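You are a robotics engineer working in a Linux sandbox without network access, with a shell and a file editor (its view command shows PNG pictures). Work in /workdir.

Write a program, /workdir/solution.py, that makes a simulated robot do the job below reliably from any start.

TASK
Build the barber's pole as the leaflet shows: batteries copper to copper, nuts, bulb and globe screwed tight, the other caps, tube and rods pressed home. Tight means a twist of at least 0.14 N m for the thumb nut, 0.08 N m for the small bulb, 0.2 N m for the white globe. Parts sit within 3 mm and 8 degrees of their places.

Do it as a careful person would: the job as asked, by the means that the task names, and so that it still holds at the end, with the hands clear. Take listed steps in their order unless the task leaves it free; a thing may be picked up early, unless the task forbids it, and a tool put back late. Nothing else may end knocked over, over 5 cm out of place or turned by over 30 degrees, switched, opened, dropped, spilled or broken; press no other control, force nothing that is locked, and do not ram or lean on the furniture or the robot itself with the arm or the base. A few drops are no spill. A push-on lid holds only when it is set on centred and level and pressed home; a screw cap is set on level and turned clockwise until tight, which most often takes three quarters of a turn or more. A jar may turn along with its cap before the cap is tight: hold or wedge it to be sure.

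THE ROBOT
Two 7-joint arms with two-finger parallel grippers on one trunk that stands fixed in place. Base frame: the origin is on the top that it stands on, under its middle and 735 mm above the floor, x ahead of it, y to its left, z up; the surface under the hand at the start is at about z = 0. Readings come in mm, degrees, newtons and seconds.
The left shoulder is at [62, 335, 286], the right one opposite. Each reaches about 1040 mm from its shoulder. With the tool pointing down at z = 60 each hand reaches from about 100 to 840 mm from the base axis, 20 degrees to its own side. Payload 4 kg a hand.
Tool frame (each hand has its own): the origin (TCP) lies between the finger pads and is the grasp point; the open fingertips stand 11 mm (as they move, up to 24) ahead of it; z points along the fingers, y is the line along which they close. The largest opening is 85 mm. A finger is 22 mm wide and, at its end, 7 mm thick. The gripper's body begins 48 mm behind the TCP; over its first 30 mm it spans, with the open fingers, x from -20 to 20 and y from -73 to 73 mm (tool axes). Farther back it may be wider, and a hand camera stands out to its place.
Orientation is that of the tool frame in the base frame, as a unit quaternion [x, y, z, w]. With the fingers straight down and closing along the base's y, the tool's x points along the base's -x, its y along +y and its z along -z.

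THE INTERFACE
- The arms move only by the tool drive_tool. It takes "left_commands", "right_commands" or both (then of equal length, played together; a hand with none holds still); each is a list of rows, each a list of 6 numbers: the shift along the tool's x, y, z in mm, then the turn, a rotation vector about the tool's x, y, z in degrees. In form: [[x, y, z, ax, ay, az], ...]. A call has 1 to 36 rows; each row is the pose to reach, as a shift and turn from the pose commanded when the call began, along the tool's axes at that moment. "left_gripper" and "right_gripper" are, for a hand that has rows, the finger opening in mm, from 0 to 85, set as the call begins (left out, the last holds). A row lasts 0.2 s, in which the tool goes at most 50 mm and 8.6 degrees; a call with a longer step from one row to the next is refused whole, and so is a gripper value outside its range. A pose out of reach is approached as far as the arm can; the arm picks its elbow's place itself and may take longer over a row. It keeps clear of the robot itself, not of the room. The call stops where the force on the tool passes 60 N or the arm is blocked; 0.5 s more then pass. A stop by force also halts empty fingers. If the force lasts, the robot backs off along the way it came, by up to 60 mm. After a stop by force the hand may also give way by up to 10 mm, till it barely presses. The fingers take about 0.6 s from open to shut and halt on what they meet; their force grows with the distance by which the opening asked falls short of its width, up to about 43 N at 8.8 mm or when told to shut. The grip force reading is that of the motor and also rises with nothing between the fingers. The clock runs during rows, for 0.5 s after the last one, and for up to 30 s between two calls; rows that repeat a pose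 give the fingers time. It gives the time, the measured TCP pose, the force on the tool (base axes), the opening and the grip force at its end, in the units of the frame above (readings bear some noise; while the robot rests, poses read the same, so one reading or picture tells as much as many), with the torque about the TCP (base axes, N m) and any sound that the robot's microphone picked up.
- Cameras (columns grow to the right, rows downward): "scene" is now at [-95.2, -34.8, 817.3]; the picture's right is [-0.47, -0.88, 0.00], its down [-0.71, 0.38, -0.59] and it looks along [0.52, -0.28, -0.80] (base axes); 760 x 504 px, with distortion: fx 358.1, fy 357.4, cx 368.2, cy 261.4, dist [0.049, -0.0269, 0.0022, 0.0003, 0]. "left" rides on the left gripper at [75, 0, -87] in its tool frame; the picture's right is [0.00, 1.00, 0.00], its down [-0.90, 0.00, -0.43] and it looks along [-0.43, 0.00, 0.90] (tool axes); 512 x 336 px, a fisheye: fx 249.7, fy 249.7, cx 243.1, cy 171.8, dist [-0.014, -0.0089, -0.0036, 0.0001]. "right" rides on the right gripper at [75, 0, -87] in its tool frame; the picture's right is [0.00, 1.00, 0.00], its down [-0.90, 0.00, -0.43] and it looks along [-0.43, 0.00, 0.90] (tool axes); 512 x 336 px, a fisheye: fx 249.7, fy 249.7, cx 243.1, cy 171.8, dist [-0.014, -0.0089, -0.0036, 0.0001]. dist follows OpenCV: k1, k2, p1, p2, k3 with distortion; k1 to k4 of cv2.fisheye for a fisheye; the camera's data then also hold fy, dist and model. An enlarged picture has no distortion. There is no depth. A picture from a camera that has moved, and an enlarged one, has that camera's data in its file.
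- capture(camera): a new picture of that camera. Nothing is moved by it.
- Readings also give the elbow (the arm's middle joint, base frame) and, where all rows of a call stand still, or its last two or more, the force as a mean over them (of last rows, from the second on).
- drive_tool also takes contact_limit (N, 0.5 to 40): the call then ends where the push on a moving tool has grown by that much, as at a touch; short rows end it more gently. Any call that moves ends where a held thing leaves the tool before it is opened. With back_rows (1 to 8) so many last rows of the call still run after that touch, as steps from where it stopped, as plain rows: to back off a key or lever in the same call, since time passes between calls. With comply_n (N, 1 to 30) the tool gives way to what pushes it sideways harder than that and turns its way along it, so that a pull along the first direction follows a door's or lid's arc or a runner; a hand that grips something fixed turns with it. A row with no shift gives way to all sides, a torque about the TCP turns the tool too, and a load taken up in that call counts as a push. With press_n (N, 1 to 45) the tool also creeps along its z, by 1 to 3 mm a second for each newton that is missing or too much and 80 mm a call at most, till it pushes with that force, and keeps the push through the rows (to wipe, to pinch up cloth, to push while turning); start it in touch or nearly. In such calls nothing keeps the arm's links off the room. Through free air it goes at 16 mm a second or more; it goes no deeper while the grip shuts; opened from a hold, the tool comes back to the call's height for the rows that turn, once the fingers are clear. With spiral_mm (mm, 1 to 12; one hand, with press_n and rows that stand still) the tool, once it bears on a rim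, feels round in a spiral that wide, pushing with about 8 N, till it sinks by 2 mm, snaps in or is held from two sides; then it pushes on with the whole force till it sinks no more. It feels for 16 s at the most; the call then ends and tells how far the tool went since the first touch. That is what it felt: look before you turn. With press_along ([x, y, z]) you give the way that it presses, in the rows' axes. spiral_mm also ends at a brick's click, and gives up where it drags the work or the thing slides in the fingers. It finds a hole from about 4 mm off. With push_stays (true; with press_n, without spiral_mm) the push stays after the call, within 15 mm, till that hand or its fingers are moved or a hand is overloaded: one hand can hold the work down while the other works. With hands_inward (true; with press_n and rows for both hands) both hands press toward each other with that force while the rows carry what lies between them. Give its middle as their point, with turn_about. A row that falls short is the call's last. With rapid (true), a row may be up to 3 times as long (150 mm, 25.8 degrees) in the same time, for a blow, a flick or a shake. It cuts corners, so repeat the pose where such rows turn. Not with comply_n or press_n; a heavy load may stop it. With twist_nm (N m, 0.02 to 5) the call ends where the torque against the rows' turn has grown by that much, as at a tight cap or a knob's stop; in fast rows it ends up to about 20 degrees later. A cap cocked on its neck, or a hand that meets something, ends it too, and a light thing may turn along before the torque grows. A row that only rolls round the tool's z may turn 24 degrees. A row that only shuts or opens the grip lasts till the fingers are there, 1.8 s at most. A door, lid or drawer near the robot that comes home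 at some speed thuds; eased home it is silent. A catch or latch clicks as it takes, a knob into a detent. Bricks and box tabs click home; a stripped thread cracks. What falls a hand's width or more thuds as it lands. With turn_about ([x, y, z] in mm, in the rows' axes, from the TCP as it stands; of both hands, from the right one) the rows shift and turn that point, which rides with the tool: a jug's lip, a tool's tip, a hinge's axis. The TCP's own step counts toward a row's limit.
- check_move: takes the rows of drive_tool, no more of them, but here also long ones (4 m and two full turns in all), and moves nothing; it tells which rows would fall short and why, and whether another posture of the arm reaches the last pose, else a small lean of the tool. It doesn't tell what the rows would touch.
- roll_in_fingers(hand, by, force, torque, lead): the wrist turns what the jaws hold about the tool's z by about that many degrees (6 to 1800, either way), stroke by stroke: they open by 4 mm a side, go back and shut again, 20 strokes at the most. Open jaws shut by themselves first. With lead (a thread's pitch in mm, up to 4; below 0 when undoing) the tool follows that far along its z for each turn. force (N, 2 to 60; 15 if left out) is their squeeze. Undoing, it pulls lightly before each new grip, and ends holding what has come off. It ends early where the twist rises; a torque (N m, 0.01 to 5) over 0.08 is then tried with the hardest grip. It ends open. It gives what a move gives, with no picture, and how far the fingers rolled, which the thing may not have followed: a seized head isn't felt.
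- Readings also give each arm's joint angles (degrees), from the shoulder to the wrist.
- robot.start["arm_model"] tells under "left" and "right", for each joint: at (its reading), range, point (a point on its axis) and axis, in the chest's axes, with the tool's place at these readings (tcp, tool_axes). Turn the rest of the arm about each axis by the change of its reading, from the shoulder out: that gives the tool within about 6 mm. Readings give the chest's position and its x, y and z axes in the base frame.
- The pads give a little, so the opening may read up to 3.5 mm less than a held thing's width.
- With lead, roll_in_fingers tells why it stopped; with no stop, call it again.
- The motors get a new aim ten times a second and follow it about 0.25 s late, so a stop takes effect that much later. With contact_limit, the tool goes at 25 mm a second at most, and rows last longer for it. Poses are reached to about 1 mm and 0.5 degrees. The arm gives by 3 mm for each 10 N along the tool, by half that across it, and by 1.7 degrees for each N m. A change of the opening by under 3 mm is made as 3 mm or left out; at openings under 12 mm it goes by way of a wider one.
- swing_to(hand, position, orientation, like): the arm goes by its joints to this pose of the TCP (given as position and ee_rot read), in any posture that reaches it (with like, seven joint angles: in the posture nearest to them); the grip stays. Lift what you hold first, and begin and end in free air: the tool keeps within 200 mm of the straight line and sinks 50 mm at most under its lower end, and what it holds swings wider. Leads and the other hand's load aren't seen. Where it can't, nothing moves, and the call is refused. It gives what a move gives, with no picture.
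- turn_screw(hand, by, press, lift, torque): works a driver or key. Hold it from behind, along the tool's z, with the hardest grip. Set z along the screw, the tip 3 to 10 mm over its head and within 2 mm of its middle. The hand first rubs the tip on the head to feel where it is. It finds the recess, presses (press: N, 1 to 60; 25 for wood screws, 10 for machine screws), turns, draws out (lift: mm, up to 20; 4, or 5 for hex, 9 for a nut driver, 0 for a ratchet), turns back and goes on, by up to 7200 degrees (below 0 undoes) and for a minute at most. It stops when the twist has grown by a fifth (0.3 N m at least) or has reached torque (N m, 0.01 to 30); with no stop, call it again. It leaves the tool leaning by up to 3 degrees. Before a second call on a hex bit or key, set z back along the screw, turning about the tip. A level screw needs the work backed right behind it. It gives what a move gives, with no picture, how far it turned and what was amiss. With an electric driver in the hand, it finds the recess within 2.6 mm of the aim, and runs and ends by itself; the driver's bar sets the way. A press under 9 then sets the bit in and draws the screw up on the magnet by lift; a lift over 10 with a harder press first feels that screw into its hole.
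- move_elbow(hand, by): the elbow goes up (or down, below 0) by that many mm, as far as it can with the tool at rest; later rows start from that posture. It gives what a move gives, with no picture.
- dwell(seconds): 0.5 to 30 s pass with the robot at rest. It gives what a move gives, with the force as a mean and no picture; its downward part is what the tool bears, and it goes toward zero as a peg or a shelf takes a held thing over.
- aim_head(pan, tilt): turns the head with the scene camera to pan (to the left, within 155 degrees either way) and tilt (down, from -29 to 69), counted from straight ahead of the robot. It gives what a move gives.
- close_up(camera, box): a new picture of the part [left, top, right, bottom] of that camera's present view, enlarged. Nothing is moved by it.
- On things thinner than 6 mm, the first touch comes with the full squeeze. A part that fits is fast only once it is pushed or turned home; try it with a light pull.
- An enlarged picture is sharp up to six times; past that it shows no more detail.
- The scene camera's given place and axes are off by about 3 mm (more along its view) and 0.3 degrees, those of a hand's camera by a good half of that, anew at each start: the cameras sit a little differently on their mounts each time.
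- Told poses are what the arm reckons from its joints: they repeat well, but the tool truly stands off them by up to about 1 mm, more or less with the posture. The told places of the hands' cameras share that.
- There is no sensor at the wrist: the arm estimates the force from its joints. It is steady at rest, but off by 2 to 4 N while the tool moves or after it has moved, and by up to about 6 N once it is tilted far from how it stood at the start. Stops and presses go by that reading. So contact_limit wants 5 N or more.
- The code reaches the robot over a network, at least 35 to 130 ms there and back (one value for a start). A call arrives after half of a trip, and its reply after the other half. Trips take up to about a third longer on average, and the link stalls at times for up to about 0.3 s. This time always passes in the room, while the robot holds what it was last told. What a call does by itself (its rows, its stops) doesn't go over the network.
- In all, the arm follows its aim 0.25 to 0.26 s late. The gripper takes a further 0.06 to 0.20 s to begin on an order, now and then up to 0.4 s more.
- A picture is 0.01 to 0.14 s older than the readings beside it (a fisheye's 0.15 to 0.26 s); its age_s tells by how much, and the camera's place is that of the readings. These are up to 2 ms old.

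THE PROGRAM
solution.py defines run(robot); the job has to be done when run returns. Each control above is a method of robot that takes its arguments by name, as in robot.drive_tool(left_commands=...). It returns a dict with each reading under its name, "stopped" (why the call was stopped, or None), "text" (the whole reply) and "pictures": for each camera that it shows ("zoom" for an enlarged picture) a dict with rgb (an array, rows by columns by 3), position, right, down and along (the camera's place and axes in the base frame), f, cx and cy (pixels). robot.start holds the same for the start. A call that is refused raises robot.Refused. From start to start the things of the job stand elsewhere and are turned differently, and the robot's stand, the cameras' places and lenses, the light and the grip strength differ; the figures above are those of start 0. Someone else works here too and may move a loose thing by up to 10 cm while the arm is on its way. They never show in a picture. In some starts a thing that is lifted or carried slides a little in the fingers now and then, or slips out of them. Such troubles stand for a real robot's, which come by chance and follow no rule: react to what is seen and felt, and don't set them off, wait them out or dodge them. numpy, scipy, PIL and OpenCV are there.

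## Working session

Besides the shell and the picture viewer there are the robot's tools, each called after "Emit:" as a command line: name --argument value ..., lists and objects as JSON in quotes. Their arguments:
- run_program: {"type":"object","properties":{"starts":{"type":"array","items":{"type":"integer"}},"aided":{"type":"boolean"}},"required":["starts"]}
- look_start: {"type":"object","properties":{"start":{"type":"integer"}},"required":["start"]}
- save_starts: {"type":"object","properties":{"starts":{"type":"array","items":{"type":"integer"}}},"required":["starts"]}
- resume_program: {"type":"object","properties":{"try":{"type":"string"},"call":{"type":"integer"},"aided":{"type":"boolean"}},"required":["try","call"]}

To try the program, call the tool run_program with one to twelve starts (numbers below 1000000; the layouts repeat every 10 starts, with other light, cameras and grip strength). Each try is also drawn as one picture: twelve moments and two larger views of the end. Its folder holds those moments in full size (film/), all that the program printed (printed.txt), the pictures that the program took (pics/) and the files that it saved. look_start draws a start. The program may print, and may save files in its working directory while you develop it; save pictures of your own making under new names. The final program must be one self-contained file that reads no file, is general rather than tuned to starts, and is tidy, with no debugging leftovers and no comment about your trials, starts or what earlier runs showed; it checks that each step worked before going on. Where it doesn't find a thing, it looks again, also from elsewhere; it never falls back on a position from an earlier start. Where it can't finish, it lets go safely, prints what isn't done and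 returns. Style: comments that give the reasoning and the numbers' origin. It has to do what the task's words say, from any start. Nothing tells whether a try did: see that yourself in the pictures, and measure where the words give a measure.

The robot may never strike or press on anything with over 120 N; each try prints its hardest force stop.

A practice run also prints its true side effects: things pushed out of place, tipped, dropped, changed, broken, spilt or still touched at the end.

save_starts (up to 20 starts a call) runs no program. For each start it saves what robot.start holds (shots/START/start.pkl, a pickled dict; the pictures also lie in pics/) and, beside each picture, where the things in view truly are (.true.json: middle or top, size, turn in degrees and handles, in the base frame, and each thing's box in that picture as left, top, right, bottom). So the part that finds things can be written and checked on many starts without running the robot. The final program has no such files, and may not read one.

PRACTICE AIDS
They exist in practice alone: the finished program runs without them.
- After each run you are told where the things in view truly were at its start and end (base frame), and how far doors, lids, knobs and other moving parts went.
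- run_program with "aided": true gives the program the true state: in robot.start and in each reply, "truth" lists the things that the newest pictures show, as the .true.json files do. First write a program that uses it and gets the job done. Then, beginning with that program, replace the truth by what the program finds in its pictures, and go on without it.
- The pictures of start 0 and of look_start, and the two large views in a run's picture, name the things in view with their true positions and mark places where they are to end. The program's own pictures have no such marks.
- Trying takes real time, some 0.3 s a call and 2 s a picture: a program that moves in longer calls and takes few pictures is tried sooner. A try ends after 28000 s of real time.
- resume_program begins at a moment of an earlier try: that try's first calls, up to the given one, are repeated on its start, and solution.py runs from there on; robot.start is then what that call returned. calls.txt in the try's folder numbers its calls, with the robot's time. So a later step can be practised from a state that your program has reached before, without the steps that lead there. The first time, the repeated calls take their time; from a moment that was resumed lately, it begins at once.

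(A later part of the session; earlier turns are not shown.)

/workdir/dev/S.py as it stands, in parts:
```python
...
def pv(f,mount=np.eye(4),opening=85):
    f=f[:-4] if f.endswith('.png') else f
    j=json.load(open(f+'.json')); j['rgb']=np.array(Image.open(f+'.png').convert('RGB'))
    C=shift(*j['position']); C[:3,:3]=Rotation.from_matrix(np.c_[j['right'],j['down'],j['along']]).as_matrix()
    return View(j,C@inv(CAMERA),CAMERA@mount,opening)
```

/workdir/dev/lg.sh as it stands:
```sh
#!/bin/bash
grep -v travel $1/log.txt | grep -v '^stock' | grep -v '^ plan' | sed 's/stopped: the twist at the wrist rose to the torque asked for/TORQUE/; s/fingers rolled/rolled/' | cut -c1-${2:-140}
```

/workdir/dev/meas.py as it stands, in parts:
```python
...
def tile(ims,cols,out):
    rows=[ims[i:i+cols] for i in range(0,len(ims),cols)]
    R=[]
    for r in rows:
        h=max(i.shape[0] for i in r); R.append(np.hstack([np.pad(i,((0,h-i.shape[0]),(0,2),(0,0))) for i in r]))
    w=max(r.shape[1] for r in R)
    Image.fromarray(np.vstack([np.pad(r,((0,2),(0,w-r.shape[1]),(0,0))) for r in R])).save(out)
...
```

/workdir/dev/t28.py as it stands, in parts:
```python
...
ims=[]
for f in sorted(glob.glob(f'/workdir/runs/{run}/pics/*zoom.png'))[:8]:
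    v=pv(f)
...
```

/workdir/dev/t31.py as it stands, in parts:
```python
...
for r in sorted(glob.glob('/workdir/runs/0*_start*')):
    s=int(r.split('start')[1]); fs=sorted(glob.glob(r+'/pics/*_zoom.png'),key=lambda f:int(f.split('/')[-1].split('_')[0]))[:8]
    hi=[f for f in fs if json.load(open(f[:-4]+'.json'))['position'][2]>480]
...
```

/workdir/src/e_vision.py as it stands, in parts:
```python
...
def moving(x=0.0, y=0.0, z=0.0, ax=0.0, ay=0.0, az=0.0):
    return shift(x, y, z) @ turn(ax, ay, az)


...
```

```bash
cd /workdir; dev/lg.sh runs/048_start65 220 | grep -v '^ J\|close look\|eased\|still there\| work \|^stock\|travel'
```

```text
 mount fit 10 rms 0.93
 mount fit 10 rms 0.88
mount [-0.95 -0.19 -3.89] [-0.01  0.27 -0.03] [ 479.27 -215.23] 133.45
LAYOUT 5
== 0 the battery #44 t107
 sight 0.67 [-0.1  0. ] 0.0
 in hand 0.74 [-0.1  0.2  0.7] w 26.1
 in hand 0.74 [-0.1  0.1  0.6] w 26.1
  touch #62 [0.2 0.3 0.3] F0 T(510 -186 z11 y-46 t4) 
 inspect 0.74 [-0.2 -0.2 -0.8] T(510 -186 z10 y-46 t7) 0
== 1 the battery #65 t148
 sight 0.74 [ 0.3 -0.1] -0.1
 in hand 0.70 [-0.3  0.2  0.9] w 26.1
TROUBLE the battery slipped out of the fingers [ 751. -431.   43.] T(756 -431 z-3 y135 t19)
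== 1 the battery #79 t174
 above #84 [(0.4, 0.0, 753, -429, 0, 135)]
 aside [(0.61, 0.0, 752.9, -430.2, -7.3, 0)] T(756 -431 z-3 y135 t19)
 seen [(0.45, 0.0, 754, -429, 0), (0.32, 0.0, 753, -430, 32)]
 seen [(0.8, 0.0, 508, -188, 0), (0.79, 0.0, 513, -186, 0), (0.67, 0.0, 507, -183, 0), (0.65, 0.0, 511, -183, 0), (0.52, 0.0, 756, -428, 0), (0.47, 0.0, 756, -431, 0)]
 seen [(0.54, 0.0, 508, -185, 0), (0.5, 0.0, 756, -429, 0), (0.49, 0.0, 508, -187, 0), (0.45, 0.0, 754, -429, 0)]
TROUBLE the battery is nowhere to be seen [ 751. -431.   43.] T(756 -431 z-3 y135 t19)
== 1 the battery #122 t251
 above #127 [(0.39, 0.0, 754, -429, 0, 135)]
 aside [(0.71, 0.0, 754.1, -429.5, 1.1, 0)] T(756 -431 z-3 y135 t19)
 seen [(0.48, 0.0, 754, -429, 0), (0.33, 0.0, 753, -430, 32)]
 seen [(0.79, 0.0, 513, -187, 0), (0.78, 0.0, 508, -188, 0), (0.65, 0.0, 507, -183, 0), (0.64, 0.0, 512, -182, 0), (0.54, 0.0, 756, -428, 0), (0.48, 0.0, 756, -431, 0)]
 seen [(0.57, 0.0, 508, -185, 0), (0.56, 0.0, 508, -187, 0), (0.49, 0.0, 756, -429, 0), (0.44, 0.0, 754, -429, 0)]
TROUBLE the battery is nowhere to be seen [ 751. -431.   43.] T(756 -431 z-3 y135 t19)
== 1 the battery #165 t328
 above #170 [(0.37, 0.0, 754, -429, 0, 135)]
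 aside [(0.68, 0.0, 753.7, -430.1, 0.0, 0)] T(756 -431 z-3 y135 t19)
 seen [(0.47, 0.0, 754, -429, 0), (0.34, 0.0, 753, -430, 32)]
 seen [(0.75, 0.0, 513, -187, 0), (0.73, 0.0, 508, -187, 0), (0.64, 0.0, 507, -183, 0), (0.61, 0.0, 511, -183, 0), (0.52, 0.0, 756, -428, 0), (0.48, 0.0, 756, -431, 0)]
 seen [(0.54, 0.0, 507, -185, 0), (0.54, 0.0, 508, -187, 0), (0.49, 0.0, 756, -429, 0), (0.43, 0.0, 757, -432, 0)]
TROUBLE the battery is nowhere to be seen [ 751. -431.   43.] T(756 -431 z-3 y135 t19)
SKIP the battery could not be put in its place
== 2 the motor #208 t404
 sight 0.69 [0.  0.2] 0.1
 in hand 0.66 [-0.   0.1  0. ] w 32.3
 in hand 0.68 [-0.   0.1 -0.3] w 32.3
  touch #224 [0.8 0.6 0.9] F1 T(481 -214 z12 y133 t4) 
 inspect 0.73 [ 0.  -0.  -0.4] T(480 -215 z12 y133 t0) 0
== 3 the red cover #227 t438
 sight 0.68 [-0.1  0.4] 0.0
 marks 0.77 [ 0.  -0.1] -0.0
 in hand 0.65 [-0.  -0.   0.8] w 52.1
 in hand 0.69 [-0. -0.  1.] w 52.1
  touch #243 [-0.1  0.2  0.4] F-2 T(480 -215 z13 y134 t0) 
 inspect 0.71 [ 0.2  0.2 -0.5] T(480 -215 z14 y134 t0) 0
== 4 the thumb nut #246 t472
 sight 0.69 [0.4 0.2] 0.2
 marks 0.66 [-0.3 -0.8] 0.0
 in hand 0.68 [0.  0.1 0.7] w 21.1
 in hand 0.69 [0.  0.1 0.6] w 21.1
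  touch #261 [-0.2 -0.2  6.2] F-2 T(524 -262 z52 y151 t0) 
 rolls -140 140
  turned #279 [ 0.3 -0.2 -5.7] F-0 T(524 -262 z46 y-121 t0) 
  roll t621 #281 [-0.3  0.3 -5.9] F-3 T(524 -262 z46 y127 t0) rolled: 103.0 | strokes: 4 | TORQUE
  roll t632 #282 [-0.4  0.4 -6. ] F-3 T(524 -262 z46 y125 t0) rolled: 2.0 | strokes: 2 | TORQUE
 inspect 0.50 [-0.4 -0.6 -1. ] T(524 -262 z46 y125 t0) 0
== 5 the thumb nut #284 t634
 sight 0.58 [-0.1 -0.5] -0.3
 marks 0.67 [-0.1 -0.8] 0.0
 in hand 0.59 [0.  0.2 0.5] w 20.5
 in hand 0.57 [0.  0.2 0.4] w 20.5
  touch #299 [0.2 0.3 5.8] F1 T(436 -169 z52 y112 t0) 
 rolls -140 140
  turned #317 [-0.2  0.6 -5.3] F-1 T(436 -169 z46 y-139 t0) 
  roll t783 #319 [ 0.4 -0.4 -5.7] F-1 T(436 -169 z46 y94 t0) rolled: 131.0 | strokes: 4 | TORQUE
  roll t794 #320 [ 1.  -0.6 -5.8] F-1 T(436 -169 z46 y92 t0) rolled: 2.0 | strokes: 2 | TORQUE
 inspect 0.51 [0.3 0.7 0.5] T(436 -169 z46 y92 t0) 0
== 6 the switch cap #322 t796
 sight 0.68 [-0.1  0.2] 0.2
 marks 1.00 [-0. -0.] -0.0
 in hand 0.69 [-0.   0.2 -1.3] w 19.5
 in hand 0.69 [-0.   0.1 -1.3] w 19.5
  touch #339 [0.5 0.1 1. ] F4 T(433 -259 z47 y104 t1) 
  press16 #340 [ 1.1 -0.1  0. ] F18 T(433 -259 z46 y104 t0) heard: snap
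 inspect 0.50 [ 0.  -0.7  0.2] T(433 -259 z46 y104 t0) 0
== 7 the drive disc #344 t830
 sight 0.64 [-0.1  0.1] -0.0
 marks 0.79 [-0.2 -0.5] 0.0
TROUBLE the drive disc is no longer where it was [ 729. -326.    0.] T(808 -358 z0 y174 t0)
== 7 the drive disc #350 t840
 above #354 []
 seen [(0.67, 0.0, 807, -357, 0)]
 above #358 [(0.7, 0.0, 807, -358, 0, 0)]
 aside [(1.3, 0.0, 807.6, -358.5, -0.7, 0)] T(808 -358 z0 y174 t0)
 sight 0.65 [-0.1 -0.2] 0.0
 marks 0.74 [-0.2 -0.5] 0.0
 in hand 0.62 [-0.1 -0.   0.8] w 15.8
 in hand 0.61 [-0.1  0.   1. ] w 15.8
  touch #375 [0.3 0.3 1. ] F0 T(480 -215 z52 y-172 t0) 
  press16 #376 [1.  0.4 0.6] F17 T(480 -215 z52 y-172 t0) 
  press24 #377 [ 1.5  0.2 -1.1] F24 T(480 -215 z51 y-172 t0) heard: snap
SHORT [-1.7 -0.6 -4.6] []
 inspect 0.64 [ 0.  -0.4 -0.9] T(480 -215 z51 y-172 t0) 0
== 8 the striped drum #382 t892
 sight 0.65 [0.1 0.2] -0.0
 marks 0.55 [ 0.3 -0.3] 0.0
 in hand 0.61 [-0.   0.1  0.6] w 42.2
 in hand 0.53 [0.  0.  0.2] w 41.6
  touch #397 [-0.1 -0.5  0.2] F-1 T(480 -215 z55 y143 t0) 
 inspect 0.80 [0.3 0.1 0.2] T(480 -215 z55 y143 t0) 0
== 9 the clear tube #400 t923
 sight 0.53 [-0.3  0.1] -0.0
 in hand 0.56 [-0.1  0.1  0.9] w 58.1
 in hand 0.27 [-0.6 -0.1  4. ] w 57.1
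  touch #415 [-0.1 -0.8 25.9] F-1 T(480 -217 z60 y140 t0) 
SHORT [-0.4 -0.8  6.9] []
SHORT [ 2.1 -0.1  5.6] []
TROUBLE the arm fell short of its goal [ 483. -215.   71.] T(482 -216 z59 y140 t1)
== 9 the clear tube #417 t956
 sight 0.51 [ 0.  -0.1] 0.0
 in hand 0.26 [-1.4  0.5  9.4] w 57.8
  touch #428 [ 0.1 -0.3 25.2] F1 T(478 -216 z60 y140 t1) 
SHORT [-0.1  0.   6.2] []
SHORT [-0.4  0.8  6.1] []
TROUBLE the arm fell short of its goal [ 480. -214.   71.] T(478 -216 z60 y140 t2)
== 9 the clear tube #430 t984
 sight 0.53 [ 0.3 -0. ] 0.0
 in hand 0.30 [-1.4  1.6 10.1] w 57.8
  touch #440 [ 0.8 -0.7 25.3] F-0 T(478 -217 z60 y140 t2) 
SHORT [ 0.2 -0.2  6.5] []
SHORT [-0.7  0.   5.4] []
TROUBLE the arm fell short of its goal [ 478. -214.   70.] T(479 -217 z60 y139 t2)
== 9 the clear tube #442 t1010
 sight 0.52 [-0.2 -0. ] -0.0
 in hand 0.30 [-1.3  1.4  9.5] w 57.1
  touch #451 [-0.4 -0.5 24.3] F-2 T(478 -218 z60 y139 t2) 
SHORT [0.8 0.1 5.3] []
SHORT [-0.4  0.3  5.1] []
TROUBLE the arm fell short of its goal [ 480. -215.   70.] T(480 -217 z60 y139 t2)
SKIP the clear tube could not be put in its place
 aside to [ 592. -318.] 40
   HEARD thud #454
GAVE UP the clear tube could not be put in its place
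```

View /workdir/runs/048_start65/film.png

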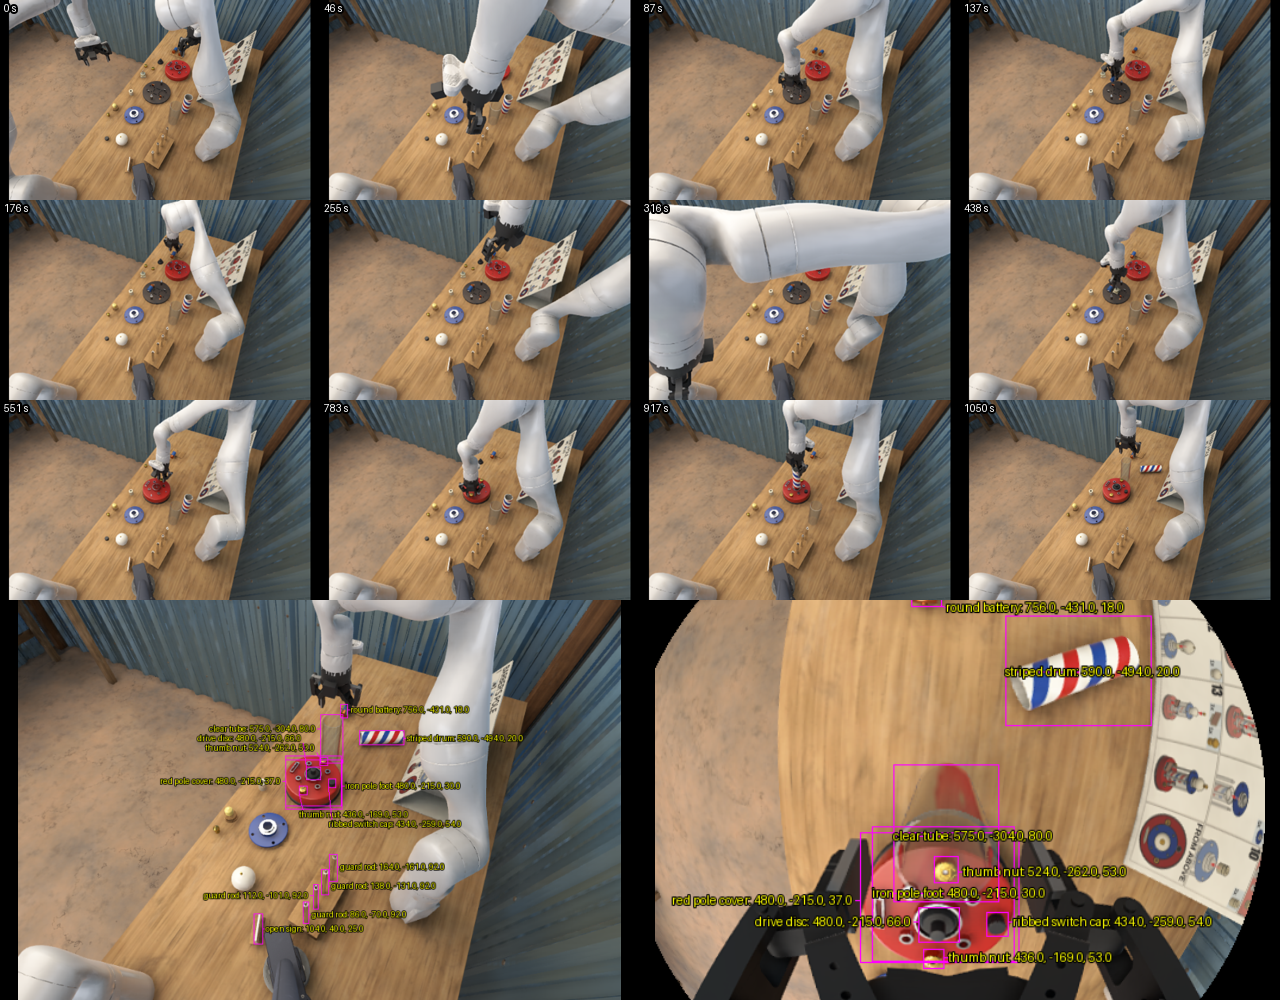

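```bash
cd /workdir; dev/lg.sh runs/048_start62 200 | grep -v '^ J #\|^ J  #\|close look\|eased\|still there\| work \|^stock\|travel\|in hand'
```

```text
 J lifted #17 108 -69 439 roll 10 swing 6 j 64 -15 -9 95 -3 87 6 e 17 -433 692 
 J lifted #40 462 -263 131 roll 130 swing -12 j -7 28 -22 108 14 46 107 e 254 -360 658 
 mount fit 10 rms 0.67
 mount fit 10 rms 0.59
mount [-0.93  1.8   2.21] [-0.15 -0.13 -0.03] [ 416.49 -203.55] 127.63
LAYOUT 2
== 3 the red cover #44 t105
 sight 0.77 [ 0.1 -0.1] -0.0
 marks 0.84 [-0.  -0.1] -0.0
  touch #58 [ 0.3 -0.1  0.5] F-0 T(417 -204 z14 y127 t0) 
 inspect 0.62 [0.2 0.2 0.6] T(417 -204 z14 y127 t0) 0
== topple the thumb nut t134
 J leant #71 584 -147 26 roll -114 swing 60 j 62 90 60 48 -4 88 -113 e 263 39 277 
DROPPED the thumb nut #72 [ 589. -173.   15.] None
 J lifted #75 585 -147 176 roll -90 swing 7 j 25 39 12 74 -8 66 -92 e 303 -219 610 
 wide #77 T(586 -160 z-4 y15 t90)
 above #79 [(0.38, 90, 580, -158, 0, 11), (0.37, 90, 587, -162, 0, 14), (0.27, 0.0, 584, -163, 0, 0)]
 aside [(0.83, 90, 580.2, -155.7, -13.0, 0), (0.79, 90, 587.4, -161.0, 3.4, 0), (0.65, 0.0, 584.5, -164.7, 7.1, 0)] T(586 -160 z-4 y15 t90)
 TRUTH ([586.0, -160.0, 10.0], [-4.0, 25.0], 15.0, 90) score 0.83
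FAILED the fingers met something on their way down to the thumb nut T(586 -160 z-4 y15 t90)
== topple the bulb t176
 J lifted #87 422 11 135 roll 76 swing -7 j 36 36 -10 90 7 54 60 e 260 -187 627 
 J leant #96 447 -32 42 roll -125 swing 49 j 78 71 53 70 -16 77 -114 e 149 59 417 
DROPPED the bulb #97 [453. -61.   9.] None
 J lifted #100 447 -31 192 roll -108 swing 9 j 48 30 16 88 -9 62 -109 e 206 -173 647 
 wide #102 
 above #104 [(0.4, 90, 449, -32, 0, 98), (0.28, 0.0, 448, -33, 0, 0), (0.21, 0.0, 453, -25, 0, 0)]
 aside [(0.89, 90, 449.6, -32.7, -1.1, 0), (0.52, 0.0, 448.9, -33.1, -5.1, 0), (0.43, 0.0, 453.3, -24.9, 7.2, 0)] 
 TRUTH None score 0.89
 aside to [ 684. -310.] -80
 J lifted #113 449 -32 41 roll 71 swing -10 j 29 44 -12 96 13 40 50 e 317 -192 588 
 J lifted #119 684 -310 68 roll -72 swing 6 j 5 55 8 62 -7 62 -76 e 405 -303 523 
 above #121 [(0.39, 90, 683, -310, 0, -80), (0.25, 0.0, 682, -308, 0, 0), (0.22, 0.0, 683, -317, 0, 0)]
 aside [(0.87, 90, 683.5, -310.4, -0.8, 0), (0.52, 0.0, 682.1, -310.1, -11.8, 0), (0.42, 0.0, 683.6, -316.8, -5.4, 0)] 
 TRUTH None score 0.87
 J leaning #125 685 -325 63 roll 129 swing -54 j -29 86 -52 28 2 94 111 e 422 -541 314 
 J turned #128 682 -300 49 roll 89 swing -10 j 14 62 -9 62 47 70 56 e 422 -239 479 
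 J lifted #133 677 -270 94 roll 104 swing -13 j 0 54 -14 62 12 65 86 e 399 -341 535 
 above #135 [(0.73, 0.0, 684, -311, 0, 0)]
 aside [(1.54, 0.0, 684.7, -312.4, -3.1, 0)] 
 TRUTH None score 1.54
 aside to [ 684. -310.] 0
 above #149 [(0.73, 0.0, 684, -309, 0, 0), (0.2, 0.0, 684, -301, 0, 0)]
 aside [(1.51, 0.0, 684.2, -309.5, -2.2, 0), (0.41, 0.0, 684.7, -303.0, 11.8, 0)] 
 TRUTH None score 1.51
RECOVERED the bulb t311 
 aside to [ 753. -368.] -10
== topple the switch cap t327
 J leant #171 489 -28 25 roll 139 swing -54 j -5 89 -50 47 -1 90 121 e 478 -375 293 
DROPPED the switch cap #172 [471. -12.  13.] None
 J lifted #175 489 -28 175 roll 114 swing -9 j 26 36 -13 80 8 63 98 e 285 -222 623 
 wide #177 T(480 -21 z-4 y-130 t90)
 above #179 [(0.58, 90, 480, -20, 0, -130), (0.48, 0.0, 477, -23, 0, 0), (0.43, 0.0, 482, -18, 0, 0), (0.3, 90, 484, -13, 0, -131)]
 aside [(1.07, 90, 480.5, -20.2, -3.4, 0), (0.84, 0.0, 477.4, -24.6, 2.7, 0), (0.81, 0.0, 482.1, -20.6, 5.7, 0), (0.71, 90, 483.6, -12.1, -1.5, 0)] T(480 -21 z-4 y-130 t90)
 TRUTH ([480.0, -21.0, 9.0], [-4.0, 22.0], -130.0, 90) score 1.07
 J lifted #183 486 -24 85 roll -66 swing 12 j 46 43 19 88 -16 51 -62 e 262 -123 592 
 aside to [ 669. -375.] 80
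 J lifted #195 670 -366 64 roll -91 swing 7 j 4 55 9 65 0 61 -99 e 404 -307 527 
 above #198 [(0.57, 90, 667, -375, 0, 80), (0.47, 0.0, 668, -377, 0, 0), (0.43, 90, 669, -376, 0, 103), (0.42, 0.0, 668, -371, 0, 0)]
 aside [(1.09, 90, 669.8, -376.3, 4.3, 0), (1.0, 0.0, 668.4, -375.9, 0.1, 0), (0.83, 90, 669.8, -376.6, 4.9, 0), (0.93, 0.0, 668.8, -373.3, -0.3, 0)] T(669 -375 z-4 y80 t90)
 TRUTH ([669.0, -375.0, 9.0], [-4.0, 22.0], 80.0, 90) score 1.09
 aside to [ 669. -375.] 80
 above #213 [(0.63, 90, 668, -370, 0, 81), (0.47, 0.0, 669, -375, 0, 0), (0.47, 90, 669, -375, 0, 99), (0.38, 0.0, 669, -370, 0, 0)]
 aside [(1.17, 90, 667.4, -370.7, -4.0, 0), (1.01, 0.0, 669.1, -374.3, 0.2, 0), (0.86, 90, 669.9, -375.7, 3.2, 0), (0.88, 0.0, 669.2, -372.1, -0.2, 0)] T(669 -374 z-4 y80 t90)
 TRUTH ([669.0, -374.0, 9.0], [-4.0, 22.0], 80.0, 90) score 1.17
 aside to [ 669. -375.] 80
 above #228 [(0.62, 90, 667, -375, 0, 81), (0.48, 0.0, 668, -377, 0, 0), (0.37, 90, 668, -380, 0, -76), (0.35, 0.0, 667, -374, 0, 0)]
 aside [(1.18, 90, 666.4, -375.2, -2.8, 0), (1.02, 0.0, 668.8, -378.9, 1.4, 0), (0.68, 90, 669.8, -380.2, 9.7, 0), (0.82, 0.0, 668.0, -376.2, -1.1, 0)] T(669 -378 z-4 y80 t90)
 TRUTH ([669.0, -378.0, 9.0], [-4.0, 22.0], 80.0, 90) score 1.18
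 J leaning #232 668 -360 58 roll -108 swing 30 j 27 77 32 42 16 86 -117 e 427 -143 371 
 J turned #235 664 -385 35 roll -67 swing -15 j -29 64 -15 64 -24 62 -64 e 386 -519 471 
 above #241 [(0.58, 90, 666, -369, 0, -101), (0.55, 90, 668, -370, 0, -101), (0.45, 0.0, 666, -372, 0, 0), (0.37, 0.0, 666, -368, 0, 0)]
 aside [(1.12, 90, 668.5, -370.4, 4.6, 0), (1.11, 90, 668.4, -370.4, 4.7, 0), (1.0, 0.0, 666.2, -372.4, -0.0, 0), (0.82, 0.0, 666.7, -370.3, -0.5, 0)] T(667 -372 z-4 y-101 t90)
 TRUTH ([667.0, -372.0, 9.0], [-4.0, 22.0], -101.0, 90) score 1.12
 aside to [ 669. -375.] 80
 J lifted #250 668 -370 44 roll 93 swing -9 j -8 55 -9 67 9 57 77 e 404 -384 522 
 J lifted #256 668 -375 64 roll -86 swing 14 j 4 54 18 67 -17 60 -84 e 403 -310 528 
 above #259 [(0.62, 90, 668, -372, 0, 81), (0.5, 90, 669, -377, 0, 82), (0.48, 0.0, 668, -375, 0, 0), (0.39, 0.0, 669, -371, 0, 0)]
 aside [(1.11, 90, 667.6, -372.4, -0.1, 0), (0.93, 90, 671.7, -378.3, 8.9, 0), (1.03, 0.0, 668.5, -375.0, 0.7, 0), (0.77, 0.0, 669.5, -372.2, 4.4, 0)] T(669 -375 z-4 y81 t90)
 TRUTH ([669.0, -375.0, 9.0], [-4.0, 22.0], 81.0, 90) score 1.11
 J leaning #263 670 -357 59 roll -108 swing 40 j 31 79 42 43 7 85 -112 e 418 -121 360 
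 J turned #266 666 -383 35 roll -67 swing -4 j -23 63 -3 64 -35 66 -58 e 402 -486 475 
 above #273 [(0.59, 90, 666, -367, 0, -98), (0.54, 90, 667, -367, 0, -97), (0.45, 0.0, 668, -369, 0, 0), (0.35, 0.0, 667, -365, 0, 0)]
 aside [(1.04, 90, 667.6, -368.0, 2.6, 0), (1.04, 90, 669.2, -367.5, -0.4, 0), (0.98, 0.0, 668.4, -369.7, 2.8, 0), (0.71, 0.0, 668.0, -367.6, 3.1, 0)] T(668 -370 z-4 y-98 t90)
 TRUTH ([668.0, -370.0, 9.0], [-4.0, 22.0], -98.0, 90) score 1.04
 aside to [ 669. -375.] 80
FAILED the switch cap does not stay on its feet T(669 -374 z-4 y80 t90)
== topple the drive disc t567
 J lifted #287 668 -374 63 roll 93 swing -8 j -7 54 -7 66 7 59 79 e 397 -381 532 
 J leant #299 490 -28 43 roll 140 swing -53 j -3 95 -48 37 -10 102 122 e 478 -360 251 
DROPPED the drive disc #300 [459.  -2.  29.] None
 J lifted #303 489 -28 193 roll 114 swing -16 j 21 36 -24 79 15 67 92 e 295 -246 623 
 wide #305 T(461 3 z0 y-66 t0)
 above #307 [(0.39, 0.0, 463, 0, 0, 0), (0.23, 118, 465, -4, 0, -54)]
 J lifted #308 547 -76 128 roll 122 swing -10 j 20 42 -12 78 9 59 105 e 328 -235 597 
 aside [(0.85, 0.0, 463.3, 0.9, -6.8, 0), (0.35, 118, 466.1, -4.3, 2.8, 0)] T(461 3 z0 y-66 t0)
 TRUTH ([461.0, 3.0, 15.0], [0.0, 30.0], -66.0, 0) score 0.85
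SHORT [-0.1 -1.4 -4.2] []
 aside to [490. -28.] -10
 above #323 [(0.77, 0.0, 487, -25, 0, 0), (0.22, 118, 480, -26, 0, -9)]
 aside [(1.46, 0.0, 487.7, -25.6, -1.0, 0), (0.57, 118, 480.6, -27.0, -9.7, 0)] T(488 -25 z0 y-75 t0)
 TRUTH ([488.0, -25.0, 15.0], [0.0, 30.0], -75.0, 0) score 1.46
RECOVERED the drive disc t635 T(488 -25 z0 y-75 t0)
TROUBLE there is no room on the table for the drive disc
== topple the clear tube t635
 J leant #336 545 -298 143 roll -144 swing 36 j 30 60 43 58 -13 98 -134 e 382 -152 487 
DROPPED the clear tube #337 [ 482. -352.   22.] None
 J lifted #340 546 -298 293 roll -135 swing 5 j 10 25 10 76 -4 78 -139 e 240 -303 665 
 wide #342 T(603 -377 z-12 y113 t90)
 above #344 [(0.22, 90, 542, -338, 0, 22)]
 aside [(0.43, 90, 542.3, -338.7, 2.4, 0)] T(603 -377 z-12 y113 t90)
 TRUTH ([603.0, -377.0, 30.0], [-12.0, 71.0], 113.0, 90) score 0.43
FAILED not seen T(603 -377 z-12 y113 t90)
== topple the brass finial t698
 J lifted #353 254 98 116 roll -26 swing -9 j 56 35 -14 97 10 48 -44 e 198 -134 631 
 J leant #361 428 -55 31 roll -112 swing 33 j 83 64 38 87 8 58 -123 e 111 48 461 
DROPPED the brass finial #362 [440. -76.  10.] None
 wide #366 
 above #368 [(0.56, 83, 433, -57, 0, 115), (0.45, 0.0, 431, -53, 0, 0), (0.28, 0.0, 435, -67, 0, 0)]
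 aside [(1.05, 83, 434.9, -56.6, 2.7, 0), (0.74, 0.0, 431.5, -54.3, -0.1, 0), (0.6, 0.0, 435.9, -67.8, 0.3, 0)] 
 TRUTH None score 1.05
 J leaning #372 429 -43 59 roll -117 swing 39 j 84 67 44 80 2 68 -119 e 104 57 446 
 J turned #375 439 -65 39 roll -69 swing -6 j 8 47 -7 102 -41 44 -45 e 367 -288 569 
 above #381 [(0.89, 0.0, 433, -52, 0, 0), (0.23, 83, 437, -52, 0, -179)]
 aside [(1.72, 0.0, 433.4, -51.9, -0.4, 0), (0.5, 83, 437.1, -53.5, 1.8, 0)] 
 TRUTH None score 1.72
RECOVERED the brass finial t763 
```

```bash
cd /workdir; dev/lg.sh runs/048_start64 200 | grep -v '^ J #\|^ J  #\|close look\|eased\|still there\| work \|^stock\|travel\|in hand'
```

```text
 J lifted #17 108 -69 439 roll 9 swing 18 j 39 -17 -24 95 -10 88 15 e -32 -415 686 
 J lifted #34 410 -196 131 roll -0 swing -9 j 7 24 -18 114 10 43 -20 e 231 -315 669 
 J lifted #41 460 -252 132 roll 129 swing -12 j -6 28 -23 108 15 46 105 e 255 -356 657 
 mount fit 10 rms 0.44
 mount fit 10 rms 0.44
mount [-1.05 -1.68  1.16] [-0.03 -0.06  0.04] [ 411.46 -197.33] 141.1
LAYOUT 4
== 3 the red cover #45 t107
 sight 0.70 [0.2 0.1] 0.0
 marks 0.79 [0. 0.] 0.0
 J lifted #48 469 -243 133 roll 138 swing -6 j 4 27 -10 106 7 46 121 e 254 -321 659 
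  touch #60 [ 0.1 -0.2  0.7] F-2 T(412 -197 z14 y141 t0) 
 inspect 0.68 [0.1 0.2 0.1] T(412 -197 z14 y141 t0) 0
== topple the guard rod t138
 J leant #74 560 -204 153 roll -134 swing 27 j 38 52 35 63 -8 86 -129 e 328 -125 536 
DROPPED the guard rod #75 [ 530. -260.    8.] None
 J lifted #78 559 -204 303 roll -125 swing 12 j 26 29 22 69 -11 83 -125 e 251 -241 649 
 wide #80 T(580 -168 z0 y151 t90)
 above #82 [(0.3, 0.0, 540, -240, 0, 0), (0.24, 90, 552, -214, 0, 63)]
 aside [(0.6, 0.0, 540.6, -241.2, -8.7, 0), (0.39, 90, 552.0, -214.4, -36.7, -8)] T(580 -168 z0 y151 t90)
 TRUTH ([580.0, -168.0, 5.0], [0.0, 10.0], 151.0, 90) score 0.60
FAILED not seen T(580 -168 z0 y151 t90)
== topple the sign t188
 J lifted #91 164 101 161 roll -22 swing -9 j 65 28 -16 99 10 53 -40 e 149 -151 655 
 J leant #100 624 -241 33 roll -147 swing 34 j 20 83 37 17 -19 112 -147 e 454 -187 331 
DROPPED the sign #101 [ 607. -256.    2.] None
 J lifted #104 623 -242 180 roll -140 swing 7 j 14 41 11 69 -7 69 -143 e 330 -265 600 
 wide #106 T(618 -247 z0 y-50 t90)
 above #108 [(0.74, 90, 620, -244, 0, 40), (0.31, 90, 612, -228, 0, -141)]
 aside [(1.54, 90, 620.0, -243.9, -3.3, 0), (0.7, 90, 611.3, -227.3, -3.4, 0)] T(618 -247 z0 y-50 t90)
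 TRUTH ([618.0, -247.0, 3.0], [0.0, 5.0], -50.0, 90) score 1.54
 aside to [ 644. -306.] 80
 J lifted #117 620 -243 31 roll 41 swing -14 j 0 53 -16 79 16 50 19 e 395 -336 541 
 J lifted #122 643 -305 50 roll 87 swing -8 j -2 52 -8 74 8 54 71 e 392 -349 543 
 above #124 [(0.77, 90, 644, -307, 0, 81), (0.22, 0.0, 649, -298, 0, 171), (0.22, 90, 665, -306, 0, -99)]
 aside [(1.6, 90, 643.9, -307.6, -2.8, 0), (0.43, 0.0, 649.8, -298.4, -10.2, 0), (0.5, 90, 665.4, -306.9, -0.7, 0)] T(644 -311 z0 y-9 t90)
 TRUTH ([644.0, -311.0, 3.0], [0.0, 5.0], -9.0, 90) score 1.60
 J leaning #128 646 -296 42 roll -113 swing 53 j 39 83 54 43 -6 88 -111 e 388 -69 329 
 J turned #131 643 -315 34 roll -72 swing 7 j -11 58 10 77 -52 63 -49 e 410 -407 505 
 J lifted #136 637 -344 89 roll -88 swing 6 j 3 48 9 74 -7 58 -91 e 373 -318 567 
 above #138 [(0.93, 0.0, 645, -298, 0, 171), (0.43, 0.0, 626, -295, 0, 171)]
 aside [(1.72, 0.0, 645.4, -298.4, 0.1, 0), (0.77, 0.0, 626.5, -294.8, 1.2, 0)] T(646 -298 z0 y-9 t0)
 TRUTH ([646.0, -298.0, 20.0], [0.0, 41.0], -9.0, 0) score 1.72
RECOVERED the sign t302 T(646 -298 z0 y-9 t0)
 J lifted #142 647 -283 132 roll 86 swing -14 j -3 47 -17 68 13 65 67 e 370 -356 570 
 aside to [ 665. -412.] 80
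== topple the striped drum t322
 J leant #163 569 -357 124 roll -153 swing 27 j 12 65 30 44 -11 106 -150 e 436 -254 457 
DROPPED the striped drum #164 [ 500. -382.   17.] None
 J lifted #167 570 -357 275 roll -147 swing 11 j 8 29 20 74 -10 78 -148 e 268 -304 651 
 wide #169 T(561 -275 z-9 y105 t90)
 above #171 []
 TRUTH ([561.0, -275.0, 20.0], [-9.0, 49.0], 105.0, 90) score 0.00
FAILED not seen T(561 -275 z-9 y105 t90)
== topple the lamp holder t373
 J lifted #178 420 -126 132 roll 10 swing -7 j 19 27 -13 107 8 46 -7 e 244 -269 659 
 J leant #186 495 -72 42 roll -137 swing 37 j 56 83 38 34 -2 110 -133 e 300 13 328 
DROPPED the lamp holder #187 [ 489. -111.   16.] None
 J lifted #190 496 -72 192 roll -121 swing 12 j 43 33 21 84 -13 64 -119 e 232 -175 636 
 wide #192 
 above #194 [(0.62, 90, 490, -84, 0, 78), (0.37, 90, 487, -97, 0, 78)]
 aside [(1.24, 90, 488.6, -84.4, -3.9, 0), (0.85, 90, 487.3, -97.5, -1.1, 0)] 
 TRUTH None score 1.24
 aside to [ 644. -264.] 100
 J lifted #203 489 -84 38 roll 57 swing -1 j 29 43 0 96 0 40 47 e 316 -191 589 
 above #209 [(0.66, 90, 644, -262, 0, 100), (0.44, 90, 646, -274, 0, 100), (0.21, 0.0, 644, -265, 0, 0)]
 aside [(1.32, 90, 644.6, -262.6, -1.0, 0), (1.01, 90, 646.6, -274.5, -1.0, 0), (0.38, 0.0, 644.6, -265.4, 1.6, 0)] 
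 TRUTH None score 1.32
 J leaning #213 642 -248 65 roll -102 swing 58 j 54 79 60 62 -7 70 -100 e 308 2 360 
 J turned #216 646 -272 39 roll -59 swing 12 j -4 63 14 63 -47 77 -46 e 435 -366 470 
 J lifted #221 651 -301 82 roll -74 swing 9 j 9 50 13 71 -12 59 -74 e 381 -283 554 
 above #223 [(0.7, 0.0, 644, -261, 0, 0)]
 aside [(1.49, 0.0, 644.8, -262.6, 1.0, 0)] 
 TRUTH None score 1.49
RECOVERED the lamp holder t470 
 aside to [ 284. -114.] 70
== topple the motor t496
 J leant #246 538 -114 34 roll -120 swing 41 j 63 84 42 51 10 90 -124 e 252 42 326 
DROPPED the motor #247 [ 544. -147.   20.] None
 wide #251 T(545 -155 z0 y10 t0)
 above #253 []
 TRUTH ([545.0, -155.0, 24.0], [0.0, 48.0], 10.0, 0) score 0.00
FAILED not seen T(545 -155 z0 y10 t0)
DROPPED the guard rod #268 [ 510. -110.   14.] None
 wide #271 T(509 -165 z-2 y174 t90)
 RODS [([580.0, -168.0, 5.0], [0.0, 10.0], 151.0, 90), ([509.0, -165.0, 5.0], [-2.0, 12.0], 174.0, 90)]
 above #273 [(0.45, 90, 577, -168, 0, 62)]
 aside [(1.14, 90, 577.8, -168.7, -2.8, -2)] T(580 -168 z0 y151 t90)
 TRUTH ([580.0, -168.0, 5.0], [0.0, 10.0], 151.0, 90) score 1.14
FAILED there is no room on the table for the guard rod T(580 -168 z0 y151 t90)
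DROPPED the guard rod #286 [ 367. -175.   65.] None
 wide #289 T(509 -165 z-2 y174 t90)
 RODS [([509.0, -165.0, 5.0], [-2.0, 12.0], 174.0, 90), ([189.0, -183.0, 5.0], [0.0, 10.0], -42.0, 90)]
 above #291 [(0.37, 90, 507, -167, 0, 84), (0.23, 90, 505, -163, 12, 84)]
 aside [(0.9, 90, 507.8, -167.2, -7.5, 1), (0.79, 90, 505.4, -163.2, -13.1, 2)] T(509 -165 z-2 y174 t90)
 TRUTH ([509.0, -165.0, 5.0], [-2.0, 12.0], 174.0, 90) score 0.90
FAILED there is no room on the table for the guard rod T(509 -165 z-2 y174 t90)
DROPPED the guard rod #304 [ 324. -275.   13.] None
 wide #307 T(307 -286 z0 y77 t0)
 RODS [([189.0, -183.0, 5.0], [0.0, 10.0], -42.0, 90)]
 above #309 [(0.51, 90, 191, -182, 0, -132)]
 J lifted #310 168 -110 253 roll -129 swing 6 j 13 -5 -44 120 -4 63 -130 e 17 -348 704 
 aside [(1.1, 90, 191.3, -182.9, -3.0, 1)] T(189 -183 z0 y-42 t90)
 TRUTH ([189.0, -183.0, 5.0], [0.0, 10.0], -42.0, 90) score 1.10
FAILED there is no room on the table for the guard rod T(189 -183 z0 y-42 t90)
```

```bash
cd /workdir; ls runs/048_start62/pics | grep png | tr '\n' ' '; echo; cat dev/meas.py dev/S.py; sed -n 75,82p runs/048_start62/calls.txt | cut -c1-200
```

```text
000_left.png 000_right.png 000_scene.png 009_zoom.png 011_zoom.png 014_zoom.png 017_zoom.png 019_zoom.png 022_zoom.png 025_zoom.png 028_zoom.png 031_zoom.png 033_zoom.png 035_zoom.png 038_zoom.png 041_zoom.png 043_zoom.png 046_zoom.png 048_zoom.png 051_zoom.png 054_zoom.png 057_zoom.png 059_zoom.png 062_zoom.png 064_zoom.png 068_zoom.png 071_zoom.png 077_zoom.png 080_zoom.png 082_zoom.png 085_zoom.png 096_zoom.png 098_zoom.png 101_zoom.png 103_zoom.png 107_zoom.png 110_zoom.png 113_zoom.png 125_zoom.png 127_zoom.png 130_zoom.png 132_zoom.png 135_zoom.png 147_zoom.png 150_zoom.png 163_zoom.png 165_zoom.png 168_zoom.png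 171_zoom.png 178_zoom.png 181_zoom.png 183_zoom.png 186_zoom.png 194_zoom.png 196_zoom.png 199_zoom.png 209_zoom.png 211_zoom.png 215_zoom.png 218_zoom.png 221_zoom.png 232_zoom.png 234_zoom.png 237_zoom.png 240_zoom.png 248_zoom.png 250_zoom.png 253_zoom.png 256_zoom.png 264_zoom.png 266_zoom.png 278_zoom.png 280_zoom.png 283_zoom.png 286_zoom.png 297_zoom.png 300_zoom.png 312_zoom.png 315_zoom.png 317_zoom.png 320_zoom.png 330_zoom.png 333_zoom.png 336_zoom.png 346_zoom.png 348_zoom.png 352_zoom.png 354_zoom.png 357_zoom.png 365_zoom.png 367_zoom.png 369_zoom.png 372_zoom.png 375_zoom.png 386_zoom.png 388_zoom.png 390_zoom.png 392_zoom.png 394_zoom.png 396_zoom.png 399_zoom.png 402_zoom.png 411_zoom.png 413_zoom.png 415_zoom.png 427_zoom.png 429_zoom.png 
import sys; sys.path.insert(0,'/workdir/dev')
from lib0 import *
def load(f):
    o=pickle.load(open(f,'rb'))['pictures']; return list(o.values())[0]
def loadpng(f):
    p=json.load(open(f[:-4]+'.json')); p={k:(np.array(v) if isinstance(v,list) else v) for k,v in p.items()}; p['rgb']=np.array(Image.open(f).convert('RGB')); return p
def plane(pic,C,u,v,ru,rv,S,step=5,label=''):
    a=np.arange(ru[0],ru[1],1/S); bb=np.arange(rv[1],rv[0],-1/S)
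    A,Bv=np.meshgrid(a,bb)
    P=np.array(C,float)+A.reshape(-1,1)*np.array(u)+Bv.reshape(-1,1)*np.array(v)
    uv=project(pic,P).astype(np.float32).reshape(A.shape+(2,))
    im=cv2.remap(pic['rgb'],uv[...,0],uv[...,1],cv2.INTER_CUBIC)
    g=im.copy()
    for x in np.arange(np.ceil(ru[0]/step)*step,ru[1],step):
        X=int(round((x-ru[0])*S)); cv2.line(g,(X,0),(X,im.shape[0]),(0,255,255),1)
    for y in np.arange(np.ceil(rv[0]/step)*step,rv[1],step):
        Y=int(round((rv[1]-y)*S)); cv2.line(g,(0,Y),(im.shape[1],Y),(0,255,255),1)
    im=cv2.addWeighted(im,.72,g,.28,0)
    for x in np.arange(np.ceil(ru[0]/step/2)*step*2,ru[1],step*2):
        cv2.putText(im,'%d'%x,(int((x-ru[0])*S)-8,im.shape[0]-4),0,.4,(255,255,255),1)
    for y in np.arange(np.ceil(rv[0]/step/2)*step*2,rv[1],step*2):
        cv2.putText(im,'%d'%y,(2,int((rv[1]-y)*S)+4),0,.4,(255,255,255),1)
    cv2.putText(im,label,(30,14),0,.5,(255,255,0),1)
    return im
def side(pic,C,w,rz,S,label='',step=5):
    d=np.array([C[0],C[1],0.])-pic['position']; d[2]=0; d/=np.linalg.norm(d)
    return plane(pic,[C[0],C[1],0],[d[1],-d[0],0],[0,0,1],(-w,w),rz,S,step,label)
def top(pic,C,yaw,w,S,label='',step=5):
    c,s=np.cos(np.radians(yaw)),np.sin(np.radians(yaw))
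    return plane(pic,C,[c,s,0],[-s,c,0],(-w,w),(-w,w),S,step,label)
def tile(ims,cols,out):
    rows=[ims[i:i+cols] for i in range(0,len(ims),cols)]
    R=[]
    for r in rows:
        h=max(i.shape[0] for i in r); R.append(np.hstack([np.pad(i,((0,h-i.shape[0]),(0,2),(0,0))) for i in r]))
    w=max(r.shape[1] for r in R)
    Image.fromarray(np.vstack([np.pad(r,((0,2),(0,w-r.shape[1]),(0,0))) for r in R])).save(out)
def tri(obs):
    A=np.zeros((3,3)); b=np.zeros(3)
    for pic,uv in obs:
        d=rays(pic,uv)[0]; M=np.eye(3)-np.outer(d,d); A+=M; b+=M@pic['position']
    return np.linalg.solve(A,b)
import glob,sys,pickle,json,time,os
sys.path.insert(0,'/workdir/dev')
for _f in sorted(glob.glob('/workdir/src/[a-y]_*.py')): exec(compile(open(_f).read(),_f,'exec'))
from PIL import Image
from meas import tile
TN={'iron pole foot':FOOT,'gear motor':MOTOR,'round battery':BATTERY,'red pole cover':COVER,'striped drum':DRUM,'open sign':SIGN,'thumb nut':NUT,'ribbed switch cap':KNOB,'drive disc':DISC,'clear tube':TUBE,'guard rod':ROD}
def truth(s):
    return [(TN[t['name']],np.array(t['centre']),t['yaw']) for t in json.load(open(f'/workdir/shots/{s%10}/pics/000_scene.true.json'))['things']]
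def zl(f,mount=np.eye(4)):
    return View(pickle.load(open(f,'rb'))['pictures']['zoom'],mount)
def draw(view,bodies,pose,im=None,S=1,screens=()):
    if im is None: im=cv2.resize(view.rgb,None,fx=S,fy=S,interpolation=cv2.INTER_CUBIC)
    P,D=seen_edges(bodies,carry(inv(pose),view.eye),max(3*view.pixel(pose[:3,3]),.8),list(screens)+view.fingers(pose))
    for u in view.project(carry(pose,P)): cv2.circle(im,(int(((u[0]+.5)*S-.5)*16),int(((u[1]+.5)*S-.5)*16)),10,(0,255,0),-1,cv2.LINE_AA,4)
    return im
def pv(f,mount=np.eye(4),opening=85):
    f=f[:-4] if f.endswith('.png') else f
    j=json.load(open(f+'.json')); j['rgb']=np.array(Image.open(f+'.png').convert('RGB'))
    C=shift(*j['position']); C[:3,:3]=Rotation.from_matrix(np.c_[j['right'],j['down'],j['along']]).as_matrix()
    return View(j,C@inv(CAMERA),CAMERA@mount,opening)
75 160.6 s move_elbow
76 163.4 s drive_tool
77 163.5 s close_up
78 166.3 s drive_tool
79 166.4 s close_up
80 169.1 s drive_tool
81 169.2 s close_up
82 173.8 s drive_tool
```

```bash
cd /workdir; cat >> dev/S.py <<'E'
def bycall(run,n):
    d=f'/workdir/runs/{run}'; ks=[int(l.split()[0]) for l in open(d+'/calls.txt') if l.split()[-1:]==['close_up'] or ' close_up' in l]
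    fs=sorted(glob.glob(d+'/pics/*_zoom.png'),key=lambda f:int(os.path.basename(f).split('_')[0])); k=min(range(len(ks)),key=lambda i:(ks[i]<n,abs(ks[i]-n)))
    return fs[k]
def mount_of(run):
    import re
    l=[l for l in open(glob.glob(f'/workdir/runs/{run}/**/log.txt',recursive=True)[0]) if l.startswith('mount')][0]
    v=[float(x) for x in re.findall(r'-?\d+\.?\d*',l)]; return moving(*v[:6])
def V(run,n,opening=50): return pv(bycall(run,n),mount_of(run),opening)
def sheet(items,cols,out,w=400):
    ims=[]
    for it in items:
        im,lab=(np.array(Image.open(bycall(*it)).convert('RGB')),'%s #%d'%it) if isinstance(it[0],str) else it
        im=cv2.resize(im,(w,int(w*im.shape[0]/im.shape[1])),interpolation=cv2.INTER_AREA); cv2.putText(im,lab,(4,14),0,.45,(255,255,0),1); ims.append(im)
    tile(ims,cols,out)
def log(*a): print(*a)
E
cd dev; python - <<'E'
from S import *
r='048_start62'; q='048_start64'; p='048_start65'
sheet([(r,79),(r,80),(r,104),(r,105),(r,179),(r,180),(r,368),(r,369),(p,84),(p,85),(q,194),(q,195)],4,'/workdir/pics/a.png',330)
sheet([(r,342),(r,347),(q,169),(q,175),(q,80),(q,273),(q,274),(q,291),(q,292),(q,289),(q,108),(q,109)],4,'/workdir/pics/b.png',330)
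E
```

```text
(no output)
```

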